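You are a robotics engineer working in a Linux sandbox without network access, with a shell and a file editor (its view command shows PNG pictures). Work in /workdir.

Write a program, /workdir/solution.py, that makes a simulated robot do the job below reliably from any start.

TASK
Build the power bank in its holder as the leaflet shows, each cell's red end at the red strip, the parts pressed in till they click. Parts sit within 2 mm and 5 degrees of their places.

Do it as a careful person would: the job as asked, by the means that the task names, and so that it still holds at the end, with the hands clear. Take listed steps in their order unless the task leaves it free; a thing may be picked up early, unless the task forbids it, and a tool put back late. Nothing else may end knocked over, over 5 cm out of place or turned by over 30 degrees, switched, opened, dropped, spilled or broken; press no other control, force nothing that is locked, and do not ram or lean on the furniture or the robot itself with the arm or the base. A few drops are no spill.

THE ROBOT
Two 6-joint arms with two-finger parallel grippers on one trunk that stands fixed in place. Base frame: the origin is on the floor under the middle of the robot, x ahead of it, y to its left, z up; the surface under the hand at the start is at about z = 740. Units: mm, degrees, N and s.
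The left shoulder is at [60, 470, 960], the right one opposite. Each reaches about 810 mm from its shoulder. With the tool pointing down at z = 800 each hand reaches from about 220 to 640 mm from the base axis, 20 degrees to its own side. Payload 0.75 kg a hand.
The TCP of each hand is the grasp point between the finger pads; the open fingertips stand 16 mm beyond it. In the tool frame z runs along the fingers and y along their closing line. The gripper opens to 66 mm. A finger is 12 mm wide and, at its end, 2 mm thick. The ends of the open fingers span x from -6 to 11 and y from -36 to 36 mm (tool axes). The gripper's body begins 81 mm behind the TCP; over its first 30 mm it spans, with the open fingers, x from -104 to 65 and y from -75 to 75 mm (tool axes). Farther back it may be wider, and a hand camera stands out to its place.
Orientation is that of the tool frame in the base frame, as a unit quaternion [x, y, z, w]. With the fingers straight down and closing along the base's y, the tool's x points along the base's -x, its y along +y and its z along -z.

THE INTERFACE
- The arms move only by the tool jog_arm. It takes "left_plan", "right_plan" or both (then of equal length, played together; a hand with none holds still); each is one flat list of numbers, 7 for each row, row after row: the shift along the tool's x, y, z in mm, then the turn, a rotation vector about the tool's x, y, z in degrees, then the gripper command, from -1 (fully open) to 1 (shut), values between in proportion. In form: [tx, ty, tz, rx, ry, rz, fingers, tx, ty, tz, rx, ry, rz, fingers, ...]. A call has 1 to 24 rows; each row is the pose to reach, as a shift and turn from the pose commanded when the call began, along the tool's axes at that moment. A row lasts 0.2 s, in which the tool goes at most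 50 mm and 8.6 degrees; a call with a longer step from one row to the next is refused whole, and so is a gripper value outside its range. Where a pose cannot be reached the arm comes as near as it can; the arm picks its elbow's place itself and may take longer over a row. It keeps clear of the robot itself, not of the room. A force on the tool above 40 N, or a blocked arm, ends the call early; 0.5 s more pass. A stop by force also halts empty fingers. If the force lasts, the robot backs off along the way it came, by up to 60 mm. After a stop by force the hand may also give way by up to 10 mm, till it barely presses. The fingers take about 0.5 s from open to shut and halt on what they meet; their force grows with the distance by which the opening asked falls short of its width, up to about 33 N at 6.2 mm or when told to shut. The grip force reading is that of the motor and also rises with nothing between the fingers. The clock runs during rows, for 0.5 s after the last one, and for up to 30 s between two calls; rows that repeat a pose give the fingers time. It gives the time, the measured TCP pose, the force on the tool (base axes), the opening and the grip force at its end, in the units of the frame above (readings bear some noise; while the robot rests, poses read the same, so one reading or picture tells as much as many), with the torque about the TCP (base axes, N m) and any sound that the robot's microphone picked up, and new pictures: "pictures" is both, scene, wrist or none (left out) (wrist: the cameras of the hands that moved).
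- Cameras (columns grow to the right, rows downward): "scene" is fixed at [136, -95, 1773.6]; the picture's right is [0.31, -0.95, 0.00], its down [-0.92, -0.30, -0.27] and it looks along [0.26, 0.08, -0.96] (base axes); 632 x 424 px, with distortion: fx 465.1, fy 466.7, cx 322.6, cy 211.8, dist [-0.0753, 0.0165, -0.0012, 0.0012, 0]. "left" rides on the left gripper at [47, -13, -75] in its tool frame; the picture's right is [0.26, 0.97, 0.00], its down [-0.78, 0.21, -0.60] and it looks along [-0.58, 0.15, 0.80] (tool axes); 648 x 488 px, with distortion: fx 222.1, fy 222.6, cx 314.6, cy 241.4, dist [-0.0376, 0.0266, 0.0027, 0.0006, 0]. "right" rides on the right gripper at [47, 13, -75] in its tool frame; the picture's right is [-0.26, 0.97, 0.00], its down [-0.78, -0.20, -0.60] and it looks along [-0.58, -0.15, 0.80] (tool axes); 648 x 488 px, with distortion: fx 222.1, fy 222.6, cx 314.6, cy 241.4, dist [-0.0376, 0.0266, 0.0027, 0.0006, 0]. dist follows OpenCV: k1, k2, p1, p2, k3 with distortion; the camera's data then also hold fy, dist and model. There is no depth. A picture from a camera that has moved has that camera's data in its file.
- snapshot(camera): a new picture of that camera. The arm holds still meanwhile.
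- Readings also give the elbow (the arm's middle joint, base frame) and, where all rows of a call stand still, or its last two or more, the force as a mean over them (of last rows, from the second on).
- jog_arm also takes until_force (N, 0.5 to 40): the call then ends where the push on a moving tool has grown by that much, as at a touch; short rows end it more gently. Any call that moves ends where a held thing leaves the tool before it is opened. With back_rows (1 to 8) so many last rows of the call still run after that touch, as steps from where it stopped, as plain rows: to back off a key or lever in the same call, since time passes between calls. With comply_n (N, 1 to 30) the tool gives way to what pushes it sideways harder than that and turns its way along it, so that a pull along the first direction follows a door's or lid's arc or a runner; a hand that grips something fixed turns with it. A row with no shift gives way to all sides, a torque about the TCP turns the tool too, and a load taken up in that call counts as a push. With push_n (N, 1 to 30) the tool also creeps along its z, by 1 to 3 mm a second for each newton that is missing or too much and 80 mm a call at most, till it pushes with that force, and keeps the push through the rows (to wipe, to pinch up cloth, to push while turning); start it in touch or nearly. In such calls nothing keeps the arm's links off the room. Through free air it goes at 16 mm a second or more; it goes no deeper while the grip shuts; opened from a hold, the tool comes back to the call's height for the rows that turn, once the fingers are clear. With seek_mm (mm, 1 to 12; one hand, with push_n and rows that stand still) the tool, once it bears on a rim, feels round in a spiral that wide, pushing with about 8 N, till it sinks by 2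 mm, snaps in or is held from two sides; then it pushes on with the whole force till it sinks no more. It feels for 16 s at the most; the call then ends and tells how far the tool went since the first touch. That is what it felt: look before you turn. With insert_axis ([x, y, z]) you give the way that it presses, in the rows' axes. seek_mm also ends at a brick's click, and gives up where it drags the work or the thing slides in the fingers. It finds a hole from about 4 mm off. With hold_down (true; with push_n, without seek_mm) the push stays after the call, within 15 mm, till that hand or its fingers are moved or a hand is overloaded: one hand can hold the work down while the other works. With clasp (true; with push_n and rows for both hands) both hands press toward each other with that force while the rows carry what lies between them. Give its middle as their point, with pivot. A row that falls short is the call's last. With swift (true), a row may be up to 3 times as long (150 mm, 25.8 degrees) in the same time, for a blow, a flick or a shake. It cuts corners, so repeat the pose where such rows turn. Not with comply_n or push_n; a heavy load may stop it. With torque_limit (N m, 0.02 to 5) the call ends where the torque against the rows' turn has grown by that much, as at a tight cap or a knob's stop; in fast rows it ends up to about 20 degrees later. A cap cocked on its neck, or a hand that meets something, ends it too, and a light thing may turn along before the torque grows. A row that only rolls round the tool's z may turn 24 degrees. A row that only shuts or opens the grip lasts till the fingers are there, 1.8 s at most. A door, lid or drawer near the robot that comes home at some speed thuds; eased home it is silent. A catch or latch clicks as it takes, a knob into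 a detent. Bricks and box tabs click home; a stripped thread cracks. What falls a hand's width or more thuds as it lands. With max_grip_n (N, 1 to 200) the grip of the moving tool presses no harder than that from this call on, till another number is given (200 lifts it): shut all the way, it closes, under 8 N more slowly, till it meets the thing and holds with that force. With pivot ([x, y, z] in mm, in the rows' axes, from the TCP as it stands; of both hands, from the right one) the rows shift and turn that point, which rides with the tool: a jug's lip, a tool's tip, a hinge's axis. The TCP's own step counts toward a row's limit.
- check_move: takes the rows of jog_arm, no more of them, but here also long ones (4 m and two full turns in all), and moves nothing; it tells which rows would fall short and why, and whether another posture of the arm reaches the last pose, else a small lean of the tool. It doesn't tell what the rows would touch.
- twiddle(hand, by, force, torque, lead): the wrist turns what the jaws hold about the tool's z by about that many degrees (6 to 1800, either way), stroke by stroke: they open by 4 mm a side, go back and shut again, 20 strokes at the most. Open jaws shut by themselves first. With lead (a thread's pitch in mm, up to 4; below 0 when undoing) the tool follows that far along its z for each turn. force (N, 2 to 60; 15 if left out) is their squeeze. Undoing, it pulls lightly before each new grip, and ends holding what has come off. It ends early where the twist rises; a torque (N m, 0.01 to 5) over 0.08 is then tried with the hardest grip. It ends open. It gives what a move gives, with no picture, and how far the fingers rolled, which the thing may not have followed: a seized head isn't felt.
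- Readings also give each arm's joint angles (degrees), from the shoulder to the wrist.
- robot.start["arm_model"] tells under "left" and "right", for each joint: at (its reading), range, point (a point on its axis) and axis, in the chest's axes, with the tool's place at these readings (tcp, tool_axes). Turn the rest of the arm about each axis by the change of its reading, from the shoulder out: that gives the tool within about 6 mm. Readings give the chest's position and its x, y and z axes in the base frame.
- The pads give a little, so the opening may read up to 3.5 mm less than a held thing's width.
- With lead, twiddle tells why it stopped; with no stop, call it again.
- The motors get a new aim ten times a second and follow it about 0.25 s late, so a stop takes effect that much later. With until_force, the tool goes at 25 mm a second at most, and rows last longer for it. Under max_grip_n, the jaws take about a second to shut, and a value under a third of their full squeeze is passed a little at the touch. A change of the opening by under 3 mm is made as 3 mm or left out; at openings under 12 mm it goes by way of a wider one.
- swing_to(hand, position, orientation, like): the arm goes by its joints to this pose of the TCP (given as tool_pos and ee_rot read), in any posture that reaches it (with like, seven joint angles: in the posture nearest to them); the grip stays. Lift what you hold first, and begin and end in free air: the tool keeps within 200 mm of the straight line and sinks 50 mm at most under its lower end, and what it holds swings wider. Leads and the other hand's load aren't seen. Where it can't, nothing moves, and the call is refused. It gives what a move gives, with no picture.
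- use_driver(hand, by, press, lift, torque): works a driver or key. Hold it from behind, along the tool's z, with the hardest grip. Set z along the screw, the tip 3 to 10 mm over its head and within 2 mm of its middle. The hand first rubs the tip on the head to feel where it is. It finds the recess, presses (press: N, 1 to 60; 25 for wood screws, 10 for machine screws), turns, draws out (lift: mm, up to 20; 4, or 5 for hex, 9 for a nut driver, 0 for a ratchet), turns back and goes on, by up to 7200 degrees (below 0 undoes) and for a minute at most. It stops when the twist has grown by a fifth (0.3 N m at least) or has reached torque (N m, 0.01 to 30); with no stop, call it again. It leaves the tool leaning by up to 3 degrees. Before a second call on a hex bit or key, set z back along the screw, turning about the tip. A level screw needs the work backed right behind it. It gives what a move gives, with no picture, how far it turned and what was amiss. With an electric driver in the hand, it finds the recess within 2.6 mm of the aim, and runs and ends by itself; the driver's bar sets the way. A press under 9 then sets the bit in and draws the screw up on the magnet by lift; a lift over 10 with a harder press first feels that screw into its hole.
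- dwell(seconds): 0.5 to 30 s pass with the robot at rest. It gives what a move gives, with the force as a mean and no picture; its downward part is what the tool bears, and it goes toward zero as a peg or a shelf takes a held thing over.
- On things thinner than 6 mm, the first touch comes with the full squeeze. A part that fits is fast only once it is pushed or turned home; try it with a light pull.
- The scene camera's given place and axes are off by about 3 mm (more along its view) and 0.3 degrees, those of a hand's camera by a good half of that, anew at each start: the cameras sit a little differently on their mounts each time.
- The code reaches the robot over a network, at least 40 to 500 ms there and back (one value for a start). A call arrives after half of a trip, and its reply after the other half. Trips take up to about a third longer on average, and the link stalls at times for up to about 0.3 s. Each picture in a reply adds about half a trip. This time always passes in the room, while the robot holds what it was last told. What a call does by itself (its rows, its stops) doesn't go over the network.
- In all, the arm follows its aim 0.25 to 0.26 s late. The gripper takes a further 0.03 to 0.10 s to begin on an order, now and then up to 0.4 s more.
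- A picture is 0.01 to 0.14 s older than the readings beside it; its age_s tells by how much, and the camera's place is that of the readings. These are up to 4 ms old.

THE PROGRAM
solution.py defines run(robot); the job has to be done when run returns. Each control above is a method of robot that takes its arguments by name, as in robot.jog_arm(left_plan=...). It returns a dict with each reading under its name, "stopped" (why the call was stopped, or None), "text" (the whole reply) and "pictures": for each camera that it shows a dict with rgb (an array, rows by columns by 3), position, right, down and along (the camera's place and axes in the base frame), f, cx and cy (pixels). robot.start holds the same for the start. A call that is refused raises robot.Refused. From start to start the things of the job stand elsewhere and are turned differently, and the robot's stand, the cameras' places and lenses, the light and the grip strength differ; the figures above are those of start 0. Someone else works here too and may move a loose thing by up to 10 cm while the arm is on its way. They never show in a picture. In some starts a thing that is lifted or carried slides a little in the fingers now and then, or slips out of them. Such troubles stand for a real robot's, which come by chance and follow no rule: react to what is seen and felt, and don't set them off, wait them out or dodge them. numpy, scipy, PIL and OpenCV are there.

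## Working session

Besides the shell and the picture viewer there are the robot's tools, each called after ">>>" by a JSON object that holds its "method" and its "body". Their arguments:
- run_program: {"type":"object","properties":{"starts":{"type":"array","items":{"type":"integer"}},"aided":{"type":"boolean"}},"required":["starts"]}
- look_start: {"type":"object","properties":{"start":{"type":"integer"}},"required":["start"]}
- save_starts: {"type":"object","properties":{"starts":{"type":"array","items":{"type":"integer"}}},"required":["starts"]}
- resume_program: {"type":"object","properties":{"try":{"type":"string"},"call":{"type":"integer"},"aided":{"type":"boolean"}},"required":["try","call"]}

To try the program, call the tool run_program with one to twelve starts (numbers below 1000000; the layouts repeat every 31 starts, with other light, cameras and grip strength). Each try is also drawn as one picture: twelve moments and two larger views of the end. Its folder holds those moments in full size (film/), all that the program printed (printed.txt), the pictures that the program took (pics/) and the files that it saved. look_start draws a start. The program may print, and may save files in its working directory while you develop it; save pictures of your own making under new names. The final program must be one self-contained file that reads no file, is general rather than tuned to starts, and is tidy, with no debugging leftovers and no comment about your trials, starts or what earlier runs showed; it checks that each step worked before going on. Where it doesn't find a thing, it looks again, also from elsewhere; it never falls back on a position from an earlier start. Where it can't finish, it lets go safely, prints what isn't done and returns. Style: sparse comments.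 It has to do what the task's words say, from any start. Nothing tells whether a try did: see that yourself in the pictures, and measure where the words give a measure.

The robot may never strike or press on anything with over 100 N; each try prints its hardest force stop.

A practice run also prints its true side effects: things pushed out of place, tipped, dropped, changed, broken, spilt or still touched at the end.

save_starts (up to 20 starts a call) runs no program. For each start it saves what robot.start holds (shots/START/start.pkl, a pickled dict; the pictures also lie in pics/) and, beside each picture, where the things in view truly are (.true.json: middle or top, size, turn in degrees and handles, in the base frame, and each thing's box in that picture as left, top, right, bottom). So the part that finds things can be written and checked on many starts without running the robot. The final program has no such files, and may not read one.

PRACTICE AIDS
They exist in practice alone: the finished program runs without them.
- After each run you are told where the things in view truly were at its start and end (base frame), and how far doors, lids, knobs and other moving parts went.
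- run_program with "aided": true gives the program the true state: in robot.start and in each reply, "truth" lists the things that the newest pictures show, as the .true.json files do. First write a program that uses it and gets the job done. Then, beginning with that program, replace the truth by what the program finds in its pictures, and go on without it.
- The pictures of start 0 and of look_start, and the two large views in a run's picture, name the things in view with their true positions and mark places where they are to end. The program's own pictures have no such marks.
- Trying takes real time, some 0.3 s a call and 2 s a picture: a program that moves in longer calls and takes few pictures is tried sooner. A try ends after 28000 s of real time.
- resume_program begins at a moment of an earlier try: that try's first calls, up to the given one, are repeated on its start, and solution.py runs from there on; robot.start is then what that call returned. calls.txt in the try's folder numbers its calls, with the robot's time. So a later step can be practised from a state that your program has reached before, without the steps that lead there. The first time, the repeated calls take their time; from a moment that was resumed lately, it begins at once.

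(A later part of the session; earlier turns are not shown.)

```bash
cd /workdir; cat src/h_hands.py
```

```text
# ---------------------------------------------------------------- taking and leaving parts

FORCES = (10, 18, 25, 31, 37)
DITHERS = np.array([(0, 0, 0), (0, 0, 0), (0.7, 0, 0), (-0.7, 0, 0), (0, 0.7, 0), (0, -0.7, 0)])
PRESSED_FROM_ABOVE = {'cell': (8, [(x, 0, 8.1) for x in (0, -12, 12)]), 'charger': (0, [(0, y, 3.5) for y in (3, 6, 1)])}


def hover(arm, T, height):
    """Joint angles above a pose, drawn in toward the shoulder where the arm would be too straight."""
    inward = unit((arm.shoulder - T[:3, 3]) * (1, 1, 0))
    q = arm.joints_for(np.array([shifted(T, Z * height + inward * d) for d in range(0, 60, 3)]))
    return q[(strain(q) + np.arange(len(q)) * 0.5).argmin()]


def glide(arm, T, pictures='none', step=5, free=True):
    return move({arm: arm.line(T, step)}, pictures, free)


def rise(arm, height, pictures='none'):
    """Straight up out of the work, then on to a height."""
    path = np.vstack([arm.line(shifted(arm.tool, Z * min(height, 18)), 5), hover(arm, arm.tool, height)])
    return move({arm: path}, pictures, free=False)


def settle_at(arm, T, within=0.6, tries=3):
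    for _ in range(tries):
        if norm(arm.tip - apply(T, TIP)) > within:
            move({arm: arm.joints_for(T)})


def descend(arm, T, up):
    """Comes down onto a pose, and anew from a little above it where the sticky joints leave the tips off it."""
    for attempt in range(3):
        if attempt:
            glide(arm, shifted(T, up * 3.5), step=3)
        glide(arm, T, step=3)
        miss = arm.tip - apply(T, TIP)
        if -2 < miss @ up < 0.7 and norm(np.cross(miss, up)) < 1.3:
            return


def squeeze(arm, grip, pictures='none'):
    arm.grip = grip
    return send({arm: [arm.aim] * 3}, pictures)


def let_go(arm, room=8):
    part = arm.held
    part.T, arm.held = arm.tool @ arm.hold, None
    squeeze(arm, arm.width + room)
    if arm.opening < min(arm.grip, OPEN) - 1:  # wedged between its neighbours, the fingers would take those along
        squeeze(arm, (arm.width + arm.opening) / 2)


def in_hand(bench, arm, loose):
    """How a held part may shift. Its own hand sees a thin one only edge-on, and cannot tell a small one's distance or turn."""
    axes, kind = arm.tool[:3, :3].T, arm.held.kind
    if kind.small and loose < 3:
        across = unit(np.cross(axes[1], arm.tip - arm.camera_at(arm.q)[:3, 3]))
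        return freedom([arm.held], arm.tip, [1.5 * loose * across, 0.2 * axes[1]], 0)
    loose = 0.05 if kind.thin and not bench.witness else loose
    return freedom([arm.held], arm.tip, axes * [[1.5 * loose], [0.2], [1.5 * loose]], axes * [[0.7], [3 * loose], [0.7]])


def gripped(arm):
    return max(arm.width - 4, 0.35) < arm.opening < arm.width + (-0.1 if arm.held.kind.small else 2.5)


def check_grip(arm):
    if not gripped(arm):
        raise Setback(f'the {arm.held.name} is not in the fingers as it should be')


def views_for(bench, arm):
    """The hand's view and that of the other hand if it watches, with the freedom of the latter."""
    views = [bench.view(a) for a in (arm, bench.witness) if a]
    return views, [freedom([v], arm.tip, 0.4, 0.15) for v in views[1:]]


def find_hold(bench, arm, loose=1.0):
    """Fits the held part in the pictures."""
    check_grip(arm)
    (views, freedoms), part = views_for(bench, arm), arm.held
    for size, reaches in ((loose, (10 * len(views), 5, 3)), (3, (30, 10, 5, 3))):
        bodies = bench.scene([part])
        Fit([(view, bodies) for view in views], [in_hand(bench, arm, size)] + freedoms, reaches)
        if share(part) > 0.35:
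            arm.hold = inv(arm.tool) @ part.T
            return
    raise Setback(f'the {part.name} is not seen in the fingers')


def take_bearing(bench, arm, marks, size=1.0):
    """Fits the given things and the held part in the pictures, and corrects the arm's pose by them."""
    (views, freedoms), held = views_for(bench, arm), [arm.held] if arm.held else []
    view, camera, places, bodies = views[0], views[0].T, [b.T for b in marks], bench.scene(marks + held)
    freedoms += [freedom([view] + view.fingers + held, arm.tip, size, size / 3)] + [in_hand(bench, arm, 0.4) for _ in held]
    freedoms += [freedom([b], b.middle, 0.5 if b is bench.holder else 0.25, (0, 0, 0.3)) for b in marks[1:]]
    Fit([(v, bodies) for v in views], freedoms, (20, 8, 3) if size > 2 else (9, 5, 3))
    for body, T in zip(marks, places):
        body.T = T
    if sum(b.support for b in marks) < max(100, 0.25 * sum(b.seen for b in marks)):
        return False
    if held and share(arm.held) > 0.3:
        arm.hold = inv(view.T @ inv(camera) @ arm.tool) @ arm.held.T
    arm.local = view.T @ inv(camera) @ arm.local
    return True


def post_witness(bench, arm, place, marks):
    """Sends the other hand to watch a long part from the side as it goes in."""
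    other, target = bench.other(arm), place[:3, 3] + Z * 15
    away = unit((target - other.shoulder) * (1, 1, 0))
    across = unit(np.cross(place[:3, 0], Z))
    busy = bench.loaded(arm, arm.tool) + bench.loaded(arm, place @ inv(arm.hold))
    _, q = bench.viewpoint(other, target, 200, across * np.sign(across @ away) + 0.4 * away - Z * 1.1, busy)
    if q is not None:
        bench.travel(other, q, 'wrist')
        if take_bearing(bench, other, marks, 3):
            bench.witness = other


def reach(bench, part, step, opening, up=Z, depth=0):
    """Steers the fingers to their place at a part by sight, and gives the pose that they were to take."""
    arm, others, views = step.arm, bench.things(part), []
    goal = leaned(part.T @ step.grip, step.lean)
    aside = goal[:3, :2] @ (-22, -24 * arm.sign) * (1, 1, 0)
    arm.grip = min(step.width + 24, OPEN)
    bench.travel(arm, hover(arm, shifted(goal, aside), 42), 'wrist')
    for size, height in ((4, 18), (1.5, 5)):
        views.append(bench.view(arm))
        views[-1].cover(others)
        refine(part, views, others, size, (20, 8, 3) if size > 2 else (10, 5, 3), True)
        goal = leaned(part.T @ step.grip, step.lean)
        if max(part.score, share(part) * part.kind.thin) < 0.4 or not np.isfinite(strain(arm.joints_for(goal))):
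            raise Setback(f'the {part.name} is not where it was')
        arm.grip = opening
        glide(arm, shifted(goal, up * height), 'wrist' if size > 2 else 'none')
    settle_at(arm, shifted(goal, up * height), 1.2, 1)
    descend(arm, shifted(goal, -Z * depth), up)
    return goal


def grasp(bench, part, step, giver=None):
    arm = step.arm
    part.T = part.kind.likes(giver.tool @ giver.hold if giver else part.T, step.T)
    goal = reach(bench, part, step, step.width + part.kind.room, *((-(part.T @ step.grip)[:3, 2], 1) if giver else ()))
    off = inv(arm.tool) @ goal
    off = shifted(turned(np.eye(4), Y * turn_of(off), TIP), (apply(off, TIP) - TIP) * (1, 0, 1))
    arm.held, arm.hold, arm.width = part, off @ inv(step.grip), step.width
    squeeze(arm, 0)


def lift(bench, arm, pictures='none'):
    """Raises the held part, after sliding it out where it lies under the lid's rim."""
    def room(shift, bodies):
        return clearance(bench.loaded(arm, shifted(arm.tool, shift))[::-1], bodies, 3)
    lid, around = [bench.named('lid')], bench.obstacles()
    if room(12 * Z, lid) < 1.5:
        shifts = (turn(Z * yaw) @ X * far + Z for far in range(6, 70, 6) for yaw in range(0, 360, 30))
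        free = (s for s in shifts if room(s + 12 * Z, lid) > 2.9 and min(room(s * (u, u, 1), around) for u in (0.5, 1)) > min(room(Z, around), 0) - 1)
        glide(arm, shifted(arm.tool, next(free, Z)), step=3, free=False)
    rise(arm, 35, pictures)


def pick(bench, part, step, giver=None):
    arm = step.arm
    grasp(bench, part, step, giver)
    if part.name == 'torch' and step.width < 13 and (arm.opening > 9.9) != (step.width > 11):  # its sides differ too little for the camera
        arm.hold, arm.width = arm.hold @ flat(0, 0, 0, 90), 22 - step.width
    check_grip(arm)
    if giver:
        let_go(giver, 14)
        glide(giver, giver.tool @ pose(-Z * 45), step=10, free=False)
        bench.park(giver)
        rise(arm, 5, 'wrist')
    else:
        lift(bench, arm, 'wrist')
    find_hold(bench, arm)


def hand_over(bench, part, step):
    bench.travel(step.arm, step.T @ inv(step.arm.hold))
    check_grip(step.arm)
    pick(bench, part, step.taker, step.arm)


def rest(bench, part, step):
    """Puts the held part down on the lid, to take it anew."""
    arm = step.arm
    bench.travel(arm, hover(arm, step.T @ inv(arm.hold), 15), 'wrist')
    check_grip(arm)
    if not take_bearing(bench, arm, [bench.named('lid')], 3):
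        bench.parts.remove(bench.named('lid'))
        raise Setback('the lid is not where it was')
    glide(arm, shifted(step.T, Z * 4) @ inv(arm.hold))
    glide(arm, shifted(step.T, -Z * 0.8) @ inv(arm.hold), step=2, free=False)
    let_go(arm, 10)
    part.T = resting(part.shape, part.T, apply(step.T, part.shape.points)[:, 2].min())
    rise(arm, 35)


def load(arm, forces):
    """Bears down with the tips, which are in touch, by steps of force till something clicks; then eases off again."""
    start, tip, lead, low = arm.aim, arm.tip, arm.give(arm.q, -Z), 0
    with contextlib.suppress(Setback):
        for force in forces:
            if not arm.clicked:
                send({arm: start + np.outer(np.linspace(low, force, 4)[1:], lead)})
                low = force
        if low:
            send({arm: start + np.outer((low / 2, 0), lead)})
    if arm.tip[2] > tip[2] + 10:
        arm.steady()


def pressing(bench, points):
    """The arm that reaches some points best with shut fingers, and its pose at the first of them."""
    def cost(option):
        arm, T = option
        return max(strain(arm.joints_for(shifted(T, p - points[0]))) for p in points) + \
            (angle_between(T[:3, 2], -Z) / 20) ** 2 + 0.5 * (arm.q[1] < 0)
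    arm, T = min(((arm, pointed(arm, points[0], tilt)) for arm in bench.arms for tilt in range(0, 52, 4)), key=cost)
    arm.grip = 0
    return arm, T


def touch(bench, arm, T, marks):
    """Sets the fingers' ends on the surface at the tips of a pose."""
    T = shifted(T, Z * (5 * abs(T[2, 0]) + 2 * abs(T[2, 1])))
    if gap(arm.tool, T)[0] > 35:
        bench.park(bench.other(arm))
        bench.travel(arm, shifted(T, Z * 10), 'wrist')
    else:
        glide(arm, shifted(T, Z * 8), 'wrist')
    if not take_bearing(bench, arm, marks, 2.5):
        raise Setback('the work is not seen')
    glide(arm, shifted(T, Z * 4), step=2)
    settle_at(arm, shifted(T, Z * 4), 0.8)
    glide(arm, shifted(T, -Z * 2), step=2, free=False)
    return T


def press(bench, arm, T, marks):
    """Presses on a part that lies in its place; true if it clicks."""
    arm.clicked = False
    touch(bench, arm, T, marks)
    load(arm, FORCES)
    rise(arm, 20)
    return arm.clicked


def line_up(bench, arm, marks, T):
    """Brings the held part to a pose by what the camera shows."""
    for _ in range(2):
        check_grip(arm)
        take_bearing(bench, arm, marks)
        goal = T @ inv(arm.hold)
        if norm((arm.tip - apply(goal, TIP)) * (1, 1, 0.3)) < 0.8 and gap(arm.tool, goal)[1] < 1:
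            return
        glide(arm, goal, step=3)
        settle_at(arm, goal, 0.7, 2)


def offset_in_touch(bench, arm, marks, place):
    """How far the held part's middle and its ends are from their places; since it touches, it cannot be lower than those."""
    check_grip(arm)
    take_bearing(bench, arm, marks)
    T, shape = arm.tool @ arm.hold, arm.held.shape
    ray = apply(T, shape.middle) - arm.camera_at(arm.q)[:3, 3]
    T = shifted(T, ray / ray[2] * np.clip(place[2, 3] - T[2, 3], 0, 4))
    arm.hold = inv(arm.tool) @ T
    points = np.outer((0, -1, 1), X * shape.high[0])
    return apply(T, points) - apply(place, points)


def way_in(part, place, drop, outward):
    """The legs by which a part goes into its place from just above it: each a row of poses and a force to bear with."""
    entry = part.kind.entry
    if part.name == 'cell':  # the red end first, and against its strip
        stops = (-3.5, 8, entry + 8), (-3.5, 8, entry + 0.5), (2, 8, entry + 0.5), (2, 4, entry - 5), (0, 2, drop)
        return [([shifted(nosed(place, angle), (x, 0, z)) for x, angle, z in stops], 0 * Z)]
    if 'strip' in part.name:  # down on the ribs, and along them to the wall
        legs = ([(-1.2, entry + 2.5), (-1.2, entry - 1)], 0, 0), ([(-0.5, entry - 1.5)], 0.5, 1.5), ([(0.5, entry - 2)], 2, 1.5), ([(0.3, drop)], 1, 1.5)
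        return [([shifted(place, (outward * x, 0.7, z)) for x, z in stops], outward * X * aside - Z * down) for stops, aside, down in legs]
    return [([shifted(place, Z * z) for z in [entry + 2.5, entry - 3] + [drop - 1] * part.kind.thin], 0 * Z)]


def follow(arm, legs, shift):
    """Takes the held part slowly along legs."""
    for poses, arm.push in legs:
        tools = [arm.tool] + [shifted(T, shift) @ inv(arm.hold) for T in poses]
        move({arm: np.vstack([arm.line(B, 2, A) for A, B in zip(tools, tools[1:])])}, free=False)
    arm.push = np.zeros(3)


def lower(bench, arm, marks, place, drop):
    """Lowers the held part into its place, and presses a small one home; false if that does not work."""
    part, kind, pressed = arm.held, arm.held.kind, 0
    legs = way_in(part, place, drop, np.sign(place[0, 3] - bench.shell.T[0, 3]))
    above = legs[0][0].pop(0)
    glide(arm, shifted(above, Z * 5) @ inv(arm.hold), 'wrist')
    for dither in DITHERS:
        line_up(bench, arm, marks, shifted(above, dither))
        follow(arm, legs, dither)
        load(arm, [4] * (part.name != 'cell'))
        off = offset_in_touch(bench, arm, marks, place)
        if arm.clicked or norm(off[0, :2]) < 2 + kind.thin / 2 and off[0, 2] < drop + 3.5 + kind.thin and \
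                off[:, 2].max() < (kind.entry - 1.2 if kind.thin else max(drop + 5, kind.entry - 4)):
            load(arm, FORCES if kind.small else FORCES[:kind.thin])
            pressed += 1
            if arm.clicked or not kind.small:
                return True
        glide(arm, shifted(arm.tool, Z * (kind.entry + 4 - off[:, 2].min())), 'wrist', 3, False)
        if pressed == 3:
            break
    if part.name == 'button' and pressed == 3:  # its ends look alike, but only one of them fits
        arm.hold, part.symmetries = arm.hold @ (kind.symmetries[1] if (arm.tool @ arm.hold)[2, 2] > 0 else UPRIGHT), kind.symmetries[::2]
    else:
        part.failures += 1 + kind.small
    return False


def seat(bench, part, step):
    arm, kind, marks, hold = step.arm, part.kind, bench.landmarks(part), step.arm.hold
    bench.travel(arm, hover(arm, step.T @ inv(hold), kind.entry + 22), 'wrist')
    find_hold(bench, arm)
    if not take_bearing(bench, arm, marks, 3):
        raise Setback('the shell is not seen')
    if kind.thin:
        post_witness(bench, arm, step.T, marks)
        find_hold(bench, arm)
    place = nosed(kind.likes(step.T, step.T @ inv(hold) @ arm.hold), -kind.nose / 2)
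    drop = drop_for(bench, part, place @ inv(arm.hold), arm.width, 3) if kind.entry > 5 else 0
    if drop is None or not np.isfinite(strain(arm.joints_for(place @ inv(arm.hold)))) or gap(hold, arm.hold)[1] > 12:
        raise Setback(f'the {part.name} has shifted in the fingers')
    arm.clicked = False
    if not lower(bench, arm, marks, place, drop):
        raise Setback(f'the {part.name} does not go in')
    let_go(arm, 8 if kind.thin else 4)
    rise(arm, 20)
    arm.steady()
    if part.name in PRESSED_FROM_ABOVE and not arm.clicked:
        arm.grip, points = PRESSED_FROM_ABOVE[part.name]
        if not any(press(bench, arm, shifted(arm.tool, place[:3, 3] + point - arm.tip), marks) for point in points):
            raise Setback(f'the {part.name} does not click')
    rise(arm, 30)
    part.T = place
    if kind.thin:
        confirm(bench, part, marks)
    part.seated = True


def overhang(part, place):
    """How far the two ends of a long part are from their places."""
    ends = np.outer(SIDES, np.eye(3)[part.shape.high.argmax()] * (part.shape.high.max() - 2))
    return apply(inv(place) @ part.T, ends) - ends


def confirm(bench, part, marks):
    """Makes sure by a look that a part which does not click stands in its place."""
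    place, across = part.T, part.T[:3, 1]
    view = bench.look(part.middle, 130, across * np.sign(across @ (part.middle - bench.shell.middle)) - 1.2 * Z)
    Fit([(view, bench.scene(marks + [part]))], [freedom([view], part.middle, 3, 1), freedom([part], part.middle, 1.5, 1.5)], (20, 8, 3))
    if share(part) < 0.4 or norm(overhang(part, place)).max() > 2.5:
        raise Setback(f'the {part.name} is not in its place')
    part.T = place
```

```bash
cd /workdir; cat src/f_bench.py src/g_plan.py
```

```text
# ---------------------------------------------------------------- the bench: what is where, and moving about

PARK = np.array([0, -10, 115, 0, 65, 0.0])
DOWN = np.diag([-1.0, 1, -1])
BEHIND = Shape([Solid([(x + 0.4 * z, y, z) for x in (215, 400) for y in (-600, 900) for z in (0, 300)], PALE, True)], 400)
STANCES = np.array([[[turn(Z * swing) @ turn(-Y * tilt) @ DOWN @ turn(Z * roll) for roll in range(0, 360, 15)]
                     for tilt in range(0, 55, 3)] for swing in range(-60, 61, 15)])
BESIDE = Shape([box(-300, 215, 530, 900, 0, 90, PALE, True)], 400)


def strain(q):
    """How awkward a posture is; endless where the joints do not allow it."""
    waist, shoulder, elbow, forearm, wrist, roll = np.moveaxis(q, -1, 0)
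    reach = UPPER * np.sin(np.radians(shoulder + KINK)) + FORE * np.sin(np.radians(shoulder + elbow))
    from_trunk = np.hypot(60 + reach * np.cos(np.radians(waist)), 470 - reach * np.abs(np.sin(np.radians(waist))))
    excesses = (58 - elbow) / 12, (42 - elbow) / 3, (28 - wrist) / 8, (shoulder - 62) / 4, (abs(roll) - 158) / 8, abs(forearm) / 70, (255 - from_trunk) / 10
    return np.where(((q > LOWEST) & (q < HIGHEST)).all(-1) & (from_trunk > 200), (np.maximum(excesses, 0) ** 2).sum(0), np.inf)


def pointed(arm, tip, tilt, roll=0.0, swing=0.0):
    """The tool with its tips at a point, leaning away from the shoulder."""
    R = turn(Z * (heading(np.asarray(tip) - arm.shoulder) + swing)) @ turn(-Y * tilt) @ DOWN @ turn(Z * (roll + swing))
    return pose(tip - R @ TIP, R)


def lowest(bodies):
    return min(apply(b.T, b.shape.points)[:, 2].min() for b in bodies)


class Bench:
    def __init__(self, robot):
        self.robot, self.arms = robot, [Arm(robot, 'left'), Arm(robot, 'right')]
        self.holder, self.shell = (Body(SHAPES[name], flat(520, 0, TABLE, 0)) for name in ('holder', 'shell'))
        self.parts, self.stands, self.sightings, self.tried, self.witness = [], [], [], [], None

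    def other(self, arm):
        return self.arms[arm is self.arms[0]]

    def named(self, name):
        return next((p for p in self.parts if p.name == name), None)

    def things(self, but=None):
        return [self.holder, self.shell] + [p for p in self.parts if p is not but and all(p is not arm.held for arm in self.arms)]

    def landmarks(self, part=None):
        """The things to steer by at the holder, first the one that takes a part."""
        marks = [self.shell, self.holder] + [p for p in self.parts if p.seated]
        return sorted(marks, key=lambda b: not (part and part.name in SOCKETS and b.shape is SHAPES['charger']))

    def obstacles(self, but=None):
        return self.things(but) + self.stands + [Body(BEHIND, self.holder.T), Body(BESIDE, self.holder.T)]

    def on_mat(self, points):
        """Which points lie well within the table's edges."""
        return (np.abs(points[..., :2] - self.holder.T[:2, 3]) < (185, 290)).all(-1)

    def strain(self, arm, T):
        """How awkward poses of the tool are, the more so where they have been tried before."""
        tries = sum((a is arm) & (norm(T[:, :3, 3] - P[:3, 3]) < 25) & ((T[:, :3, :3] * P[:3, :3]).sum((1, 2)) > 2.88) for a, P in self.tried)
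        return np.maximum(strain(arm.joints_for(T)), strain(arm.joints_for(shifted(T, Z * 15)))) + 2 * tries ** 2

    def loaded(self, arm, T):
        return hand(T, max(arm.opening, arm.grip)) + ([Body(arm.held.shape, T @ arm.hold)] if arm.held else [])

    def way(self, arm, q):
        """A joint path to q that arches over what is in between."""
        around = self.obstacles() + self.loaded(self.other(arm), self.other(arm).tool)

        def room(posture):
            bodies = self.loaded(arm, arm.tool_at(posture))
            return min(clearance(bodies, around, 20), lowest(bodies) - TABLE - 14)
        ends = room(arm.q) - 2, room(q) - 2
        far, angle = gap(arm.tool, arm.tool_at(q))
        u = np.linspace(0, 1, int(max(far / 30, angle / 6, np.abs(q - arm.q).max() / 6)) + 4)[1:]
        u = (u + u * u * (3 - 2 * u)) / 2
        need = np.minimum(18, np.minimum(ends[0] + 2 * far * u, ends[1] + 2 * far * (1 - u)))
        best = None
        for lift, fold in ((0, 0), (3, 0), (6, 0), (10, 4), (15, 10), (22, 20), (32, 30)):
            path = arm.q + np.outer(u, q - arm.q) + np.outer(np.sin(np.pi * u).clip(0) ** 0.7, (0, -lift - fold / 2, fold, 0, 0, 0))
            worst = min(room(p) - n for p, n in zip(path, need))
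            if best is None or worst > best[0]:
                best = worst, path
            if worst >= 0:
                break
        return best[1]

    def travel(self, arm, goal, pictures='none'):
        q = arm.joints_for(goal) if np.ndim(goal) == 2 else goal
        if not np.isfinite(strain(q)):
            raise Setback('a pose is out of reach')
        if norm(arm.tool_at(q)[:3, 3] - arm.tool[:3, 3]) > 90:
            arm.local = np.eye(4)
        return move({arm: self.way(arm, q)}, pictures, wait=2)

    def park(self, arm):
        self.witness = None
        q = np.r_[PARK[:5], np.clip(arm.q[5], -150, 150)]
        if np.abs(q - arm.q).max() > 5:
            self.travel(arm, q)

    def viewpoint(self, arm, target, distance, direction, busy=()):
        """The cost and the posture at which the camera sees a point clear of the fingers, looking about along a direction."""
        R = np.tile(turn(Z * heading(target - arm.shoulder)) @ STANCES[::2, ::3].reshape(-1, 3, 3), (3, 1, 1))
        rays, farther = R @ arm.mount[:3, :3] @ unit(np.array([0, -0.4, 1])), np.repeat([0, 20, 45], len(R) // 3)
        T = pose(target - rays * (distance + farther)[:, None] - R @ arm.mount[:3, 3], R)
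        q, around = arm.joints_for(T), self.obstacles()
        cost = strain(q) + (norm(rays - unit(direction)) / 0.25) ** 2 + np.abs(q - arm.q).max(1) / 100 + farther / 20
        outline = np.vstack([apply(b.T, b.shape.points) for b in hand(np.eye(4), arm.grip)])
        cost[(T[:, 2, :3] @ outline.T).min(1) + T[:, 2, 3] < TABLE + 22] = np.inf
        for k in np.argsort(cost)[:200]:
            bodies = hand(T[k], arm.grip)
            if np.isfinite(cost[k]) and clearance(bodies, around, 11) > 10 and clearance(bodies, busy, 26) > 25:
                return cost[k], q[k]
        return np.inf, None

    def view(self, arm):
        other = self.other(arm)
        if arm.side not in arm.reply.get('pictures', {}) or arm.reply['t'] < other.reply['t']:
            reply = self.robot.snapshot(camera=arm.side)
            arm.reply = dict(arm.reply, t=max(arm.reply['t'], other.reply['t']), pictures=reply['pictures'])
            for listener in self.arms:
                listener.listen(reply)
        hands = hand(arm.tool, arm.opening)[:2] + hand(other.tool, other.opening)
        view = View(arm.reply['pictures'][arm.side], arm.camera_at(arm.q), arm.gain, hands)
        arm.gain, view.arm, view.q = view.gain, arm, arm.q
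        return view

    def look(self, target, distance, direction=-Z, arms=None):
        """A view of a point, taken by the arm that does it best."""
        arms = arms or [arm for arm in self.arms if not arm.held]
        options = [(*self.viewpoint(arm, np.array(target, float), distance, direction), arm) for arm in arms]
        _, q, arm = min(options, key=lambda option: option[0] + 2 * (option[2].q[1] < 0))
        if q is None:
            raise Setback('no posture gives a view')
        self.park(self.other(arm))
        self.travel(arm, q, 'wrist')
        return self.view(arm)

    def scene(self, fitted):
        """All things, with only the given ones fitted."""
        for arm in self.arms:
            if arm.held:
                arm.held.T = arm.tool @ arm.hold
        bodies = [self.holder, self.shell] + self.parts
        for body in bodies:
            body.fitted = body in fitted
        return bodies

    # ------------------------------------------------------------ calibration

    def find_mount(self, arm):
        """Finds the camera's place on the hand from the outlines of the fingers."""
        views = []
        for arm.grip in (24, 45, OPEN):
            send({arm: [arm.aim] * 3}, 'wrist')
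            views.append(View(arm.reply['pictures'][arm.side], arm.mount, fingers=hand(np.eye(4), arm.opening, True)[:2]))
        Fit([(view, []) for view in views], [freedom(views, arm.mount[:3, 3], 2, 0.2)], (12, 5, 3))
        arm.mount = views[0].T

    def find_holder(self):
        for arm, y in itertools.product(self.arms, (0, 120, -120)):
            view = self.look((490, y, TABLE), 290, arms=[arm])
            view.cover([])
            kind = KINDS['holder']
            places = candidates(kind, kind.lies, [view], [], lambda p: norm(p[:, :2] - (500, 0)) < 300, 3)
            if self.sight(arm, [flat(*T[:2, 3], TABLE, heading(T[:3, 0])) for T in places]):
                self.holder.T = view.T @ self.sightings[0][2]
                self.holder.T = flat(*self.holder.T[:2, 3], TABLE, heading(self.holder.T[:3, 0]))
                return self.calibrate()
        raise GiveUp('the holder was not found')

    def sight(self, arm, guesses=None):
        """Fits the holder in the arm's picture, to learn from it where the arm truly is."""
        view, place, fits = self.view(arm), self.holder.T, []
        starts = {mover: mover.T for mover in [view] + view.fingers}
        size, reaches = ((2.5, 0.8), (12, 5, 3)) if guesses is None else ((10, 3), (30, 12, 6, 3))
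        for T in [place] if guesses is None else [G @ pose(Y * bays * 22) for G in guesses for bays in range(-2, 3)]:
            self.holder.T = self.shell.T = T
            fit = Fit([(view, self.scene([self.holder, self.shell]))],
                      [freedom(list(starts), arm.tip, *size), freedom([self.shell], self.shell.middle, (0.4, 0.4, 0), (0, 0, 0.2))], reaches)
            if share(self.holder) > 0.5 and self.holder.support + self.shell.support > 300:
                fits.append((share(self.holder) + share(self.shell), self.sighting(fit, view)))
            for mover, start in starts.items():
                mover.T = start
        self.holder.T = self.shell.T = place
        if fits:
            self.sightings.append(max(fits, key=lambda fit: fit[0])[1])
        return bool(fits)

    def sighting(self, fit, view):
        doubt = fit.doubt(view, self.holder.middle) + np.diag([0.3] * 3 + [0.15] * 3) ** 2
        return view.arm, view.q, inv(view.T) @ self.holder.T, np.linalg.inv(np.linalg.cholesky(doubt))

    def sight_afar(self, views):
        """Carries the calibration farther out by way of the trays and the lid."""
        for name in ('short tray', 'long tray', 'lid'):
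            self.seek(name, views)
        for part in self.parts:
            part.T = flat(*part.T[:3, 3], heading(part.T[:3, 0]))
        bodies = self.scene(self.things())
        freedoms = [freedom([view] + view.fingers, view.T[:3, 3], 4, 1) for view in views]
        for view, free in zip(views, freedoms):
            Fit([(view, bodies)], [free], (14, 6))
        freedoms += [freedom([p], p.middle, (5, 5, 3 * (p.shape not in TRAYS)), (0, 0, 2)) for p in self.parts]
        fit, before = Fit([(view, bodies) for view in views], freedoms, (7, 5, 3), 400), self.holder.T
        self.sightings += [self.sighting(fit, view) for view in views]
        self.calibrate()
        for mover in self.parts + views + [finger for view in views for finger in view.fingers]:
            mover.T = self.holder.T @ inv(before) @ mover.T

    def calibrate(self):
        """Adjusts the arms' errors and the holder's place to all sightings of the holder."""
        count, start = len(ERROR_SIZES), self.holder.T
        groups = [[np.array(column) for column in zip(*(s[1:] for s in self.sightings if s[0] is arm))] for arm in self.arms]

        def holder_at(x):
            return start @ flat(30 * x[-3], 30 * x[-2], 0, 5 * x[-1])

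        def misses(x):
            found = [x]
            for k, (arm, group) in enumerate(zip(self.arms, groups)):
                if group:
                    q, relative, weight = group
                    E = arm.camera_at(q, x[k * count:(k + 1) * count] * ERROR_SIZES) @ relative @ inv(holder_at(x))
                    miss = np.c_[apply(E, self.holder.middle) - self.holder.middle, turn_of(E)]
                    found.append((weight @ miss[..., None]).ravel())
            return np.concatenate(found)
        x = np.r_[np.concatenate([arm.error / ERROR_SIZES for arm in self.arms]), 0, 0, 0]
        for _ in range(3):
            r = misses(x)
            J = np.array([(misses(x + 1e-3 * d) - r) / 1e-3 for d in np.eye(len(x))]).T
            w = np.where(np.arange(len(r)) < len(x), 1, (1 + (r / 4) ** 2) ** -0.25)
            x = x - np.linalg.lstsq(J * w[:, None], r * w, rcond=None)[0]
        for k, arm in enumerate(self.arms):
            arm.error = x[k * count:(k + 1) * count] * ERROR_SIZES
        self.holder.T = self.shell.T = holder_at(x)

    def tour(self, arm):
        """Looks at the holder in several postures."""
        self.park(self.other(arm))
        stops = (-150, 0, 130), (-90, 30, 90), (-30, -30, 110), (30, 25, 90), (90, -30, 80), (150, 10, 100)
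        for roll, swing, height in stops[::1 if arm.q[5] < 0 else -1]:
            tip = self.holder.middle + Z * (height - 15) - unit(self.holder.middle - arm.shoulder) * (1, 1, 0) * (20 + 60 * (abs(roll) < 60))
            options = np.array([arm.joints_for(pointed(arm, tip, tilt, roll, swing * s)) for tilt in range(10, 55, 5) for s in (1, 0.5, 0)])
            cost = strain(options) + np.arange(len(options)) * 0.1 + np.arange(len(options)) % 3
            if np.isfinite(cost.min()):
                self.travel(arm, options[cost.argmin()], 'wrist')
                if self.sight(arm, [self.holder.T] if sum(s[0] is arm for s in self.sightings) < 3 else None):
                    self.calibrate()

    # ------------------------------------------------------------ keeping track of the loose things

    def region(self, name):
        """Where on the table a kind of thing is looked for; the neighbour's kit and the leaflet lie beyond."""
        x, y = self.holder.T[:2, 3]
        return lambda p: (p[:, 0] > 240) & (p[:, 0] < x + 210) & (p[:, 1] > y - 470) & (p[:, 1] < y + (540 if name == 'cell' else 345))

    def take_stock(self, views):
        """Checks the known things against the views and looks in them for the missing ones."""
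        for part in [p for p in self.things()[2:] if not p.seated]:
            others, T = self.things(part), part.T
            for view in views:
                view.cover(others)
            if part.kind.marks.agreement(T[None], views)[1][0] > 0.5:
                refine(part, views, others, 2)
                if part.score < 0.35:
                    self.parts.remove(part)
        for name in list(KINDS)[1:]:
            self.seek(name, views)

    def seek(self, name, views):
        kind, (tray, rack) = KINDS[name], RACKS.get(name, (None, None))
        while wanted := kind.count - sum(p.name == name for p in self.parts):
            found = search(name, views, self.things(), None, hints=[p.T @ rack for p in self.parts if p.name == tray])
            count = len(self.parts)
            for part in found or search(name, views, self.things(), self.region(name), wanted, kind.lies[:2]):
                others = [b for b in self.things() if b.shape not in TRAYS or part.shape in TRAYS]
                if len(self.parts) < count + wanted and min(clearance([part], others, 1) + 5, *(b.distances(part.middle[None], 1)[0] for b in others)) > 0:
                    self.parts.append(part)
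            if len(self.parts) == count:
                return

    def examine(self, part):
        """Looks closely at a part, from several sides where its top has to be told; false if it is not there."""
        kind, others, middle = part.kind, self.things(part), part.middle
        facing = part.T[:3, 1] * np.sign(part.T[0, 1]) * kind.thin
        view = self.look(middle, 105 + part.shape.radius / 2, facing - Z)
        found = search(part.name, [view], others, lambda p: norm((p - middle)[:, :2]) < 25 + part.shape.radius / 2, hints=[part.T])
        if found and 'strip' in part.name:  # its contacts look alike
            found = search(part.name, [view], others, None, hints=[found[0].T @ pose(X * shift) for shift in (0, -22, 22, -44, 44)])
        if not found:
            return False
        part.T = found[0].T
        level = min((z for z in levels_of(others) if borne(part.middle[None, :2], others, z)[0]), key=lambda z: abs(z - part.foot), default=part.foot)
        if kind.small or part.name == 'cell' and abs(part.T[2, 0]) < 0.04 and part.foot < level:
            part.T = lowered(part, view, level)
        if part.name in ('torch', 'gauge'):
            self.find_top(part, view, level)
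        return True

    def find_top(self, part, view, level):
        """Tells by looks from several sides which way round a block lies."""
        kind, others, yaw = part.kind, self.things(part), heading(max(part.T[:2, :3].T, key=norm))
        ways = [Part(part.name, flat(0, 0, 0, yaw + quarter) @ lie) for lie in kind.lies for quarter in range(0, 360, 90)]
        ways = [w for k, w in enumerate(ways) if all(gap(kind.likes(v.T, w.T), w.T)[1] > 5 for v in ways[:k])]
        totals, signs, faced = np.zeros(len(ways)), np.zeros(len(ways)), []
        for way in ways:
            way.T = shifted(way.T, part.middle - way.middle)
            way.T = lowered(way, view, level)
        while True:
            for k, way in enumerate(ways):
                refine(way, [view], others, 2.5, (14, 6, 3))
                totals[k] += way.score - 0.2 * (way.T[2, 2] < -0.5)
                signs[k] += top_shown(way, view)
                way.T = lowered(way, view, level)
            order = np.argsort(-totals - 1.5 * signs)
            part.T = ways[order[0]].T
            if len(faced) > 3 or faced and signs[order[0]] > 0.5:
                return
            sides = [ways[k].T[:3, 2] * (1, 1, 0) for k in order] + [X, Y, -X, -Y]
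            faced.append(next(unit(s) for s in sides if norm(s) > 0.5 and all(unit(s) @ f < 0.7 for f in faced)))
            view = self.look(part.middle, 105, -faced[-1] - Z)
            view.cover(others)

    def look_round(self, point):
        self.take_stock([self.look(point, 190, np.r_[slant, -1]) for slant in ((0.5, 0.3), (0, -0.3))])

    def survey(self, slant=(0, 0)):
        views = []
        for arm, (x, y) in itertools.product(self.arms, ((110, 40), (90, 230), (-120, 260), (-140, 40))):
            with contextlib.suppress(Setback):
                views.append(self.look(self.holder.T[:3, 3] + (x, y * arm.sign, 0), 230, np.r_[slant, -1], None if arm.held else [arm]))
        return views


# ---------------------------------------------------------------- planning how a part gets to its place

LEG = 6.0
LEANS = np.array([0, -5, 5, -10, 10, -16, 16])


class Step:
    """One arm with one grip, and the pose of the part at which it is taken or left."""

    def __init__(self, what, arm, grip, width, T, lean=0, taker=None):
        self.what, self.arm, self.grip, self.width, self.T, self.lean, self.taker = what, arm, grip, width, T, lean, taker


def nosed(T, angle):
    """A pose with its far end tipped down."""
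    return turned(T, Y * angle, T[:3, 3])


def leaned(tools, angle):
    """Tool poses tipped sideways about their tips."""
    tips = apply(tools, TIP)
    R = Rotation.from_rotvec(unit(np.cross(Z, tools[..., :3, 1])).reshape(-1, 3) * angle, degrees=True).as_matrix()
    R = R.reshape(tools.shape[:-2] + (3, 3)) @ tools[..., :3, :3]
    return pose(tips - R @ TIP, R)


class Planner:
    """Finds the cheapest chain of grips, with rests on the lid and handovers in the air, from a part to its place."""

    def __init__(self, bench, part, seat):
        self.bench, self.part, kind = bench, part, part.kind
        self.grips, self.widths, own = kind.grips, kind.widths, kind.costs
        self.bearer = next((arm for arm in bench.arms if arm.held is part), None)
        if self.bearer:
            self.grips, self.widths, own = np.r_[self.grips, [inv(self.bearer.hold)]], np.r_[self.widths, self.bearer.width], np.r_[own, -3]
        lid = bench.named('lid')
        yaws = range(0, 360, 20)
        rests = [resting(part.shape, lid.T @ flat(0, y, 0, yaw) @ rest, lid.T[2, 3] + 13) for y in (-30, 15, 55) for rest in kind.rests
                 for yaw in (yaws[:1] if part.name == 'button' and abs(rest[2, 2]) > 0.5 else yaws)
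                 if part.name != 'cell' or abs(np.sin(np.radians(yaw))) < 0.7]
        self.poses = np.array([part.T, nosed(seat, kind.nose / 2)] + rests)[:, None] @ part.symmetries
        floors = np.array([part.foot, TABLE] + [lid.T[2, 3] + 13] * len(rests))
        self.cost = np.stack([self.effort(arm, self.poses[:, :, None] @ self.grips, floors[:, None, None]) for arm in bench.arms], 2)
        firsts = np.array([np.stack([self.effort(arm, leaned(self.poses[0, :, None] @ self.grips, lean), part.foot) for arm in bench.arms], 1) +
                           abs(lean) / 2.5 for lean in LEANS])
        self.cost[0], self.leans = firsts.min(0), LEANS[firsts.argmin(0)]
        self.cost[1] = 2 * self.cost[1] + np.abs(apply(self.grips, TIP)[:, 0]) / 8 + 12 * (np.abs(apply(self.grips, TIP)[:, 0]) > 18) * (part.name == 'cell')
        self.cost += own
        self.checked, self.hop = set(), np.full((2, len(own), len(own)), np.inf)
        if kind.shape.radius > 30:
            self.airs = np.array([flat(x, y, 850, yaw) for x in (370, 430) for y in (-70, 0, 70) for yaw in range(0, 360, 30)])
            self.air = np.array([self.effort(arm, self.airs[:, None] @ self.grips, TABLE) for arm in bench.arms])
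            normals = np.array([turn(Y * a) @ X for a in range(-40, 41, 8)])
            spans = np.array([np.vstack([apply(b.T, b.shape.points) for b in hand(g, 20)]) for g in self.grips]) @ normals.T
            apart = (spans.min(1)[:, None] - spans.max(1)).max(2)
            hop = (self.air[0][:, :, None] + self.air[1][:, None]).min(0) + np.where(np.maximum(apart, apart.T) > 10, LEG, np.inf)
            self.hop = np.array([hop, hop.T])

    def effort(self, arm, tools, floor):
        """The cost of each pose of the tool, as far as that can be told without looking at the things around it."""
        up = tools[..., 2, :]
        tips = np.min([up[..., :3] @ (x, 0, 16) for x in (-2.2, 7.7)], 0) + up[..., 3] - np.abs(up[..., 1]) * (self.widths / 2 + 6)
        palm = (up[..., :3] @ PALM.points.T).min(-1) + up[..., 3]
        ok = (tips > floor + 0.7) & (palm > TABLE + 16) & (up[..., 2] < -0.5)
        T, cost = tools[ok], np.full(ok.shape, np.inf)
        tilt = np.degrees(np.arccos(-T[:, 2, 2].clip(-1, 1)))
        slant = np.degrees(np.arccos(T[:, 2, :3] @ unit(arm.mount[:3, 3] - TIP)))
        cost[ok] = self.bench.strain(arm, T) + (tilt / 36) ** 2 + (slant / 55) ** 2 + \
            (T[:, 2, 1] / 0.25) ** 2 + np.maximum(TABLE + 30 - palm[ok], 0) / 8
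        return cost

    def fits(self, k, s, a, g):
        """Checks a grip against the things around a pose and adds the cost of a tight fit; false if that is news."""
        if (k, s, a, g) in self.checked:
            return True
        T, around = leaned(self.poses[k, s] @ self.grips[g], self.leans[s, a, g] * (k == 0)), self.bench.obstacles(self.part)
        if k == 1:
            drop = drop_for(self.bench, self.part, T, self.widths[g], 3 * (g == len(self.part.kind.grips)))
            extra = np.inf if drop is None else drop / (4 if self.part.name == 'cell' else 1)
        else:
            bodies = [hand(shifted(T, Z * up), self.widths[g] + self.part.kind.room) for up in (0, 12)]
            room = min(min(clearance(b[:2], around), clearance(b[2:], around, 10) - 4) for b in bodies)
            extra = np.inf if room < 0.5 else (6 - room) ** 2 / 6
        self.checked.add((k, s, a, g))
        self.cost[k, s, a, g] += extra
        return extra < 0.3

    def plan(self):
        """The steps to the part's place, or None."""
        while True:
            cost = self.cost.min(1)
            holding = [cost[1]]
            for _ in range(3):
                lying = (cost[2:] + holding[-1]).min((1, 2), initial=np.inf)
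                rested = (cost[2:] + lying[:, None, None] + LEG).min(0, initial=np.inf)
                holding.append(np.minimum.reduce([cost[1], rested, (self.hop + holding[-1][::-1, None]).min(2)]))
            steps, uses = [], []

            def use(what, k, a, g):
                s = self.cost[k, :, a, g].argmin()
                uses.append((k, s, a, g))
                steps.append(Step(what, self.bench.arms[a], self.grips[g], self.widths[g], self.poses[k, s], self.leans[s, a, g] * (k == 0)))

            def take(k, then):
                a, g = np.unravel_index((cost[k] + then).argmin(), then.shape)
                use('pick', k, a, g)
                return a, g
            a, g = (self.bench.arms.index(self.bearer), len(self.grips) - 1) if self.bearer else take(0, holding[-1])
            if not np.isfinite(holding[-1][a, g] + (0 if self.bearer else cost[0, a, g])):
                return None
            for then in holding[-2::-1]:
                rested = cost[2:, a, g] + (cost[2:] + then).min((1, 2), initial=np.inf) + LEG
                passed = self.hop[a, g] + then[1 - a]
                if cost[1, a, g] <= min(rested.min(initial=np.inf), passed.min()):
                    break
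                if rested.min(initial=np.inf) < passed.min():
                    use('rest', rested.argmin() + 2, a, g)
                    a, g = take(rested.argmin() + 2, then)
                else:
                    h = passed.argmin()
                    T = self.airs[(self.air[a, :, g] + self.air[1 - a, :, h]).argmin()]
                    taker = Step('take', self.bench.arms[1 - a], self.grips[h], self.widths[h], T)
                    steps.append(Step('pass', self.bench.arms[a], self.grips[g], self.widths[g], T, taker=taker))
                    a, g = 1 - a, h
            use('seat', 1, a, g)
            if all([self.fits(*u) for u in uses]):
                return steps


def drop_for(bench, part, T, width, more=0):
    """How far above its place a part has to be let go for the fingers to have room."""
    around = bench.obstacles(part)
    for drop in np.arange(0, part.kind.drop + more + 0.1, 1.0):
        bodies = hand(shifted(T, Z * drop), width + 2)
        if clearance(bodies[:2], around, 2) > 0.3 and clearance(bodies[2:], around) > 4:
            return drop
    return None
```

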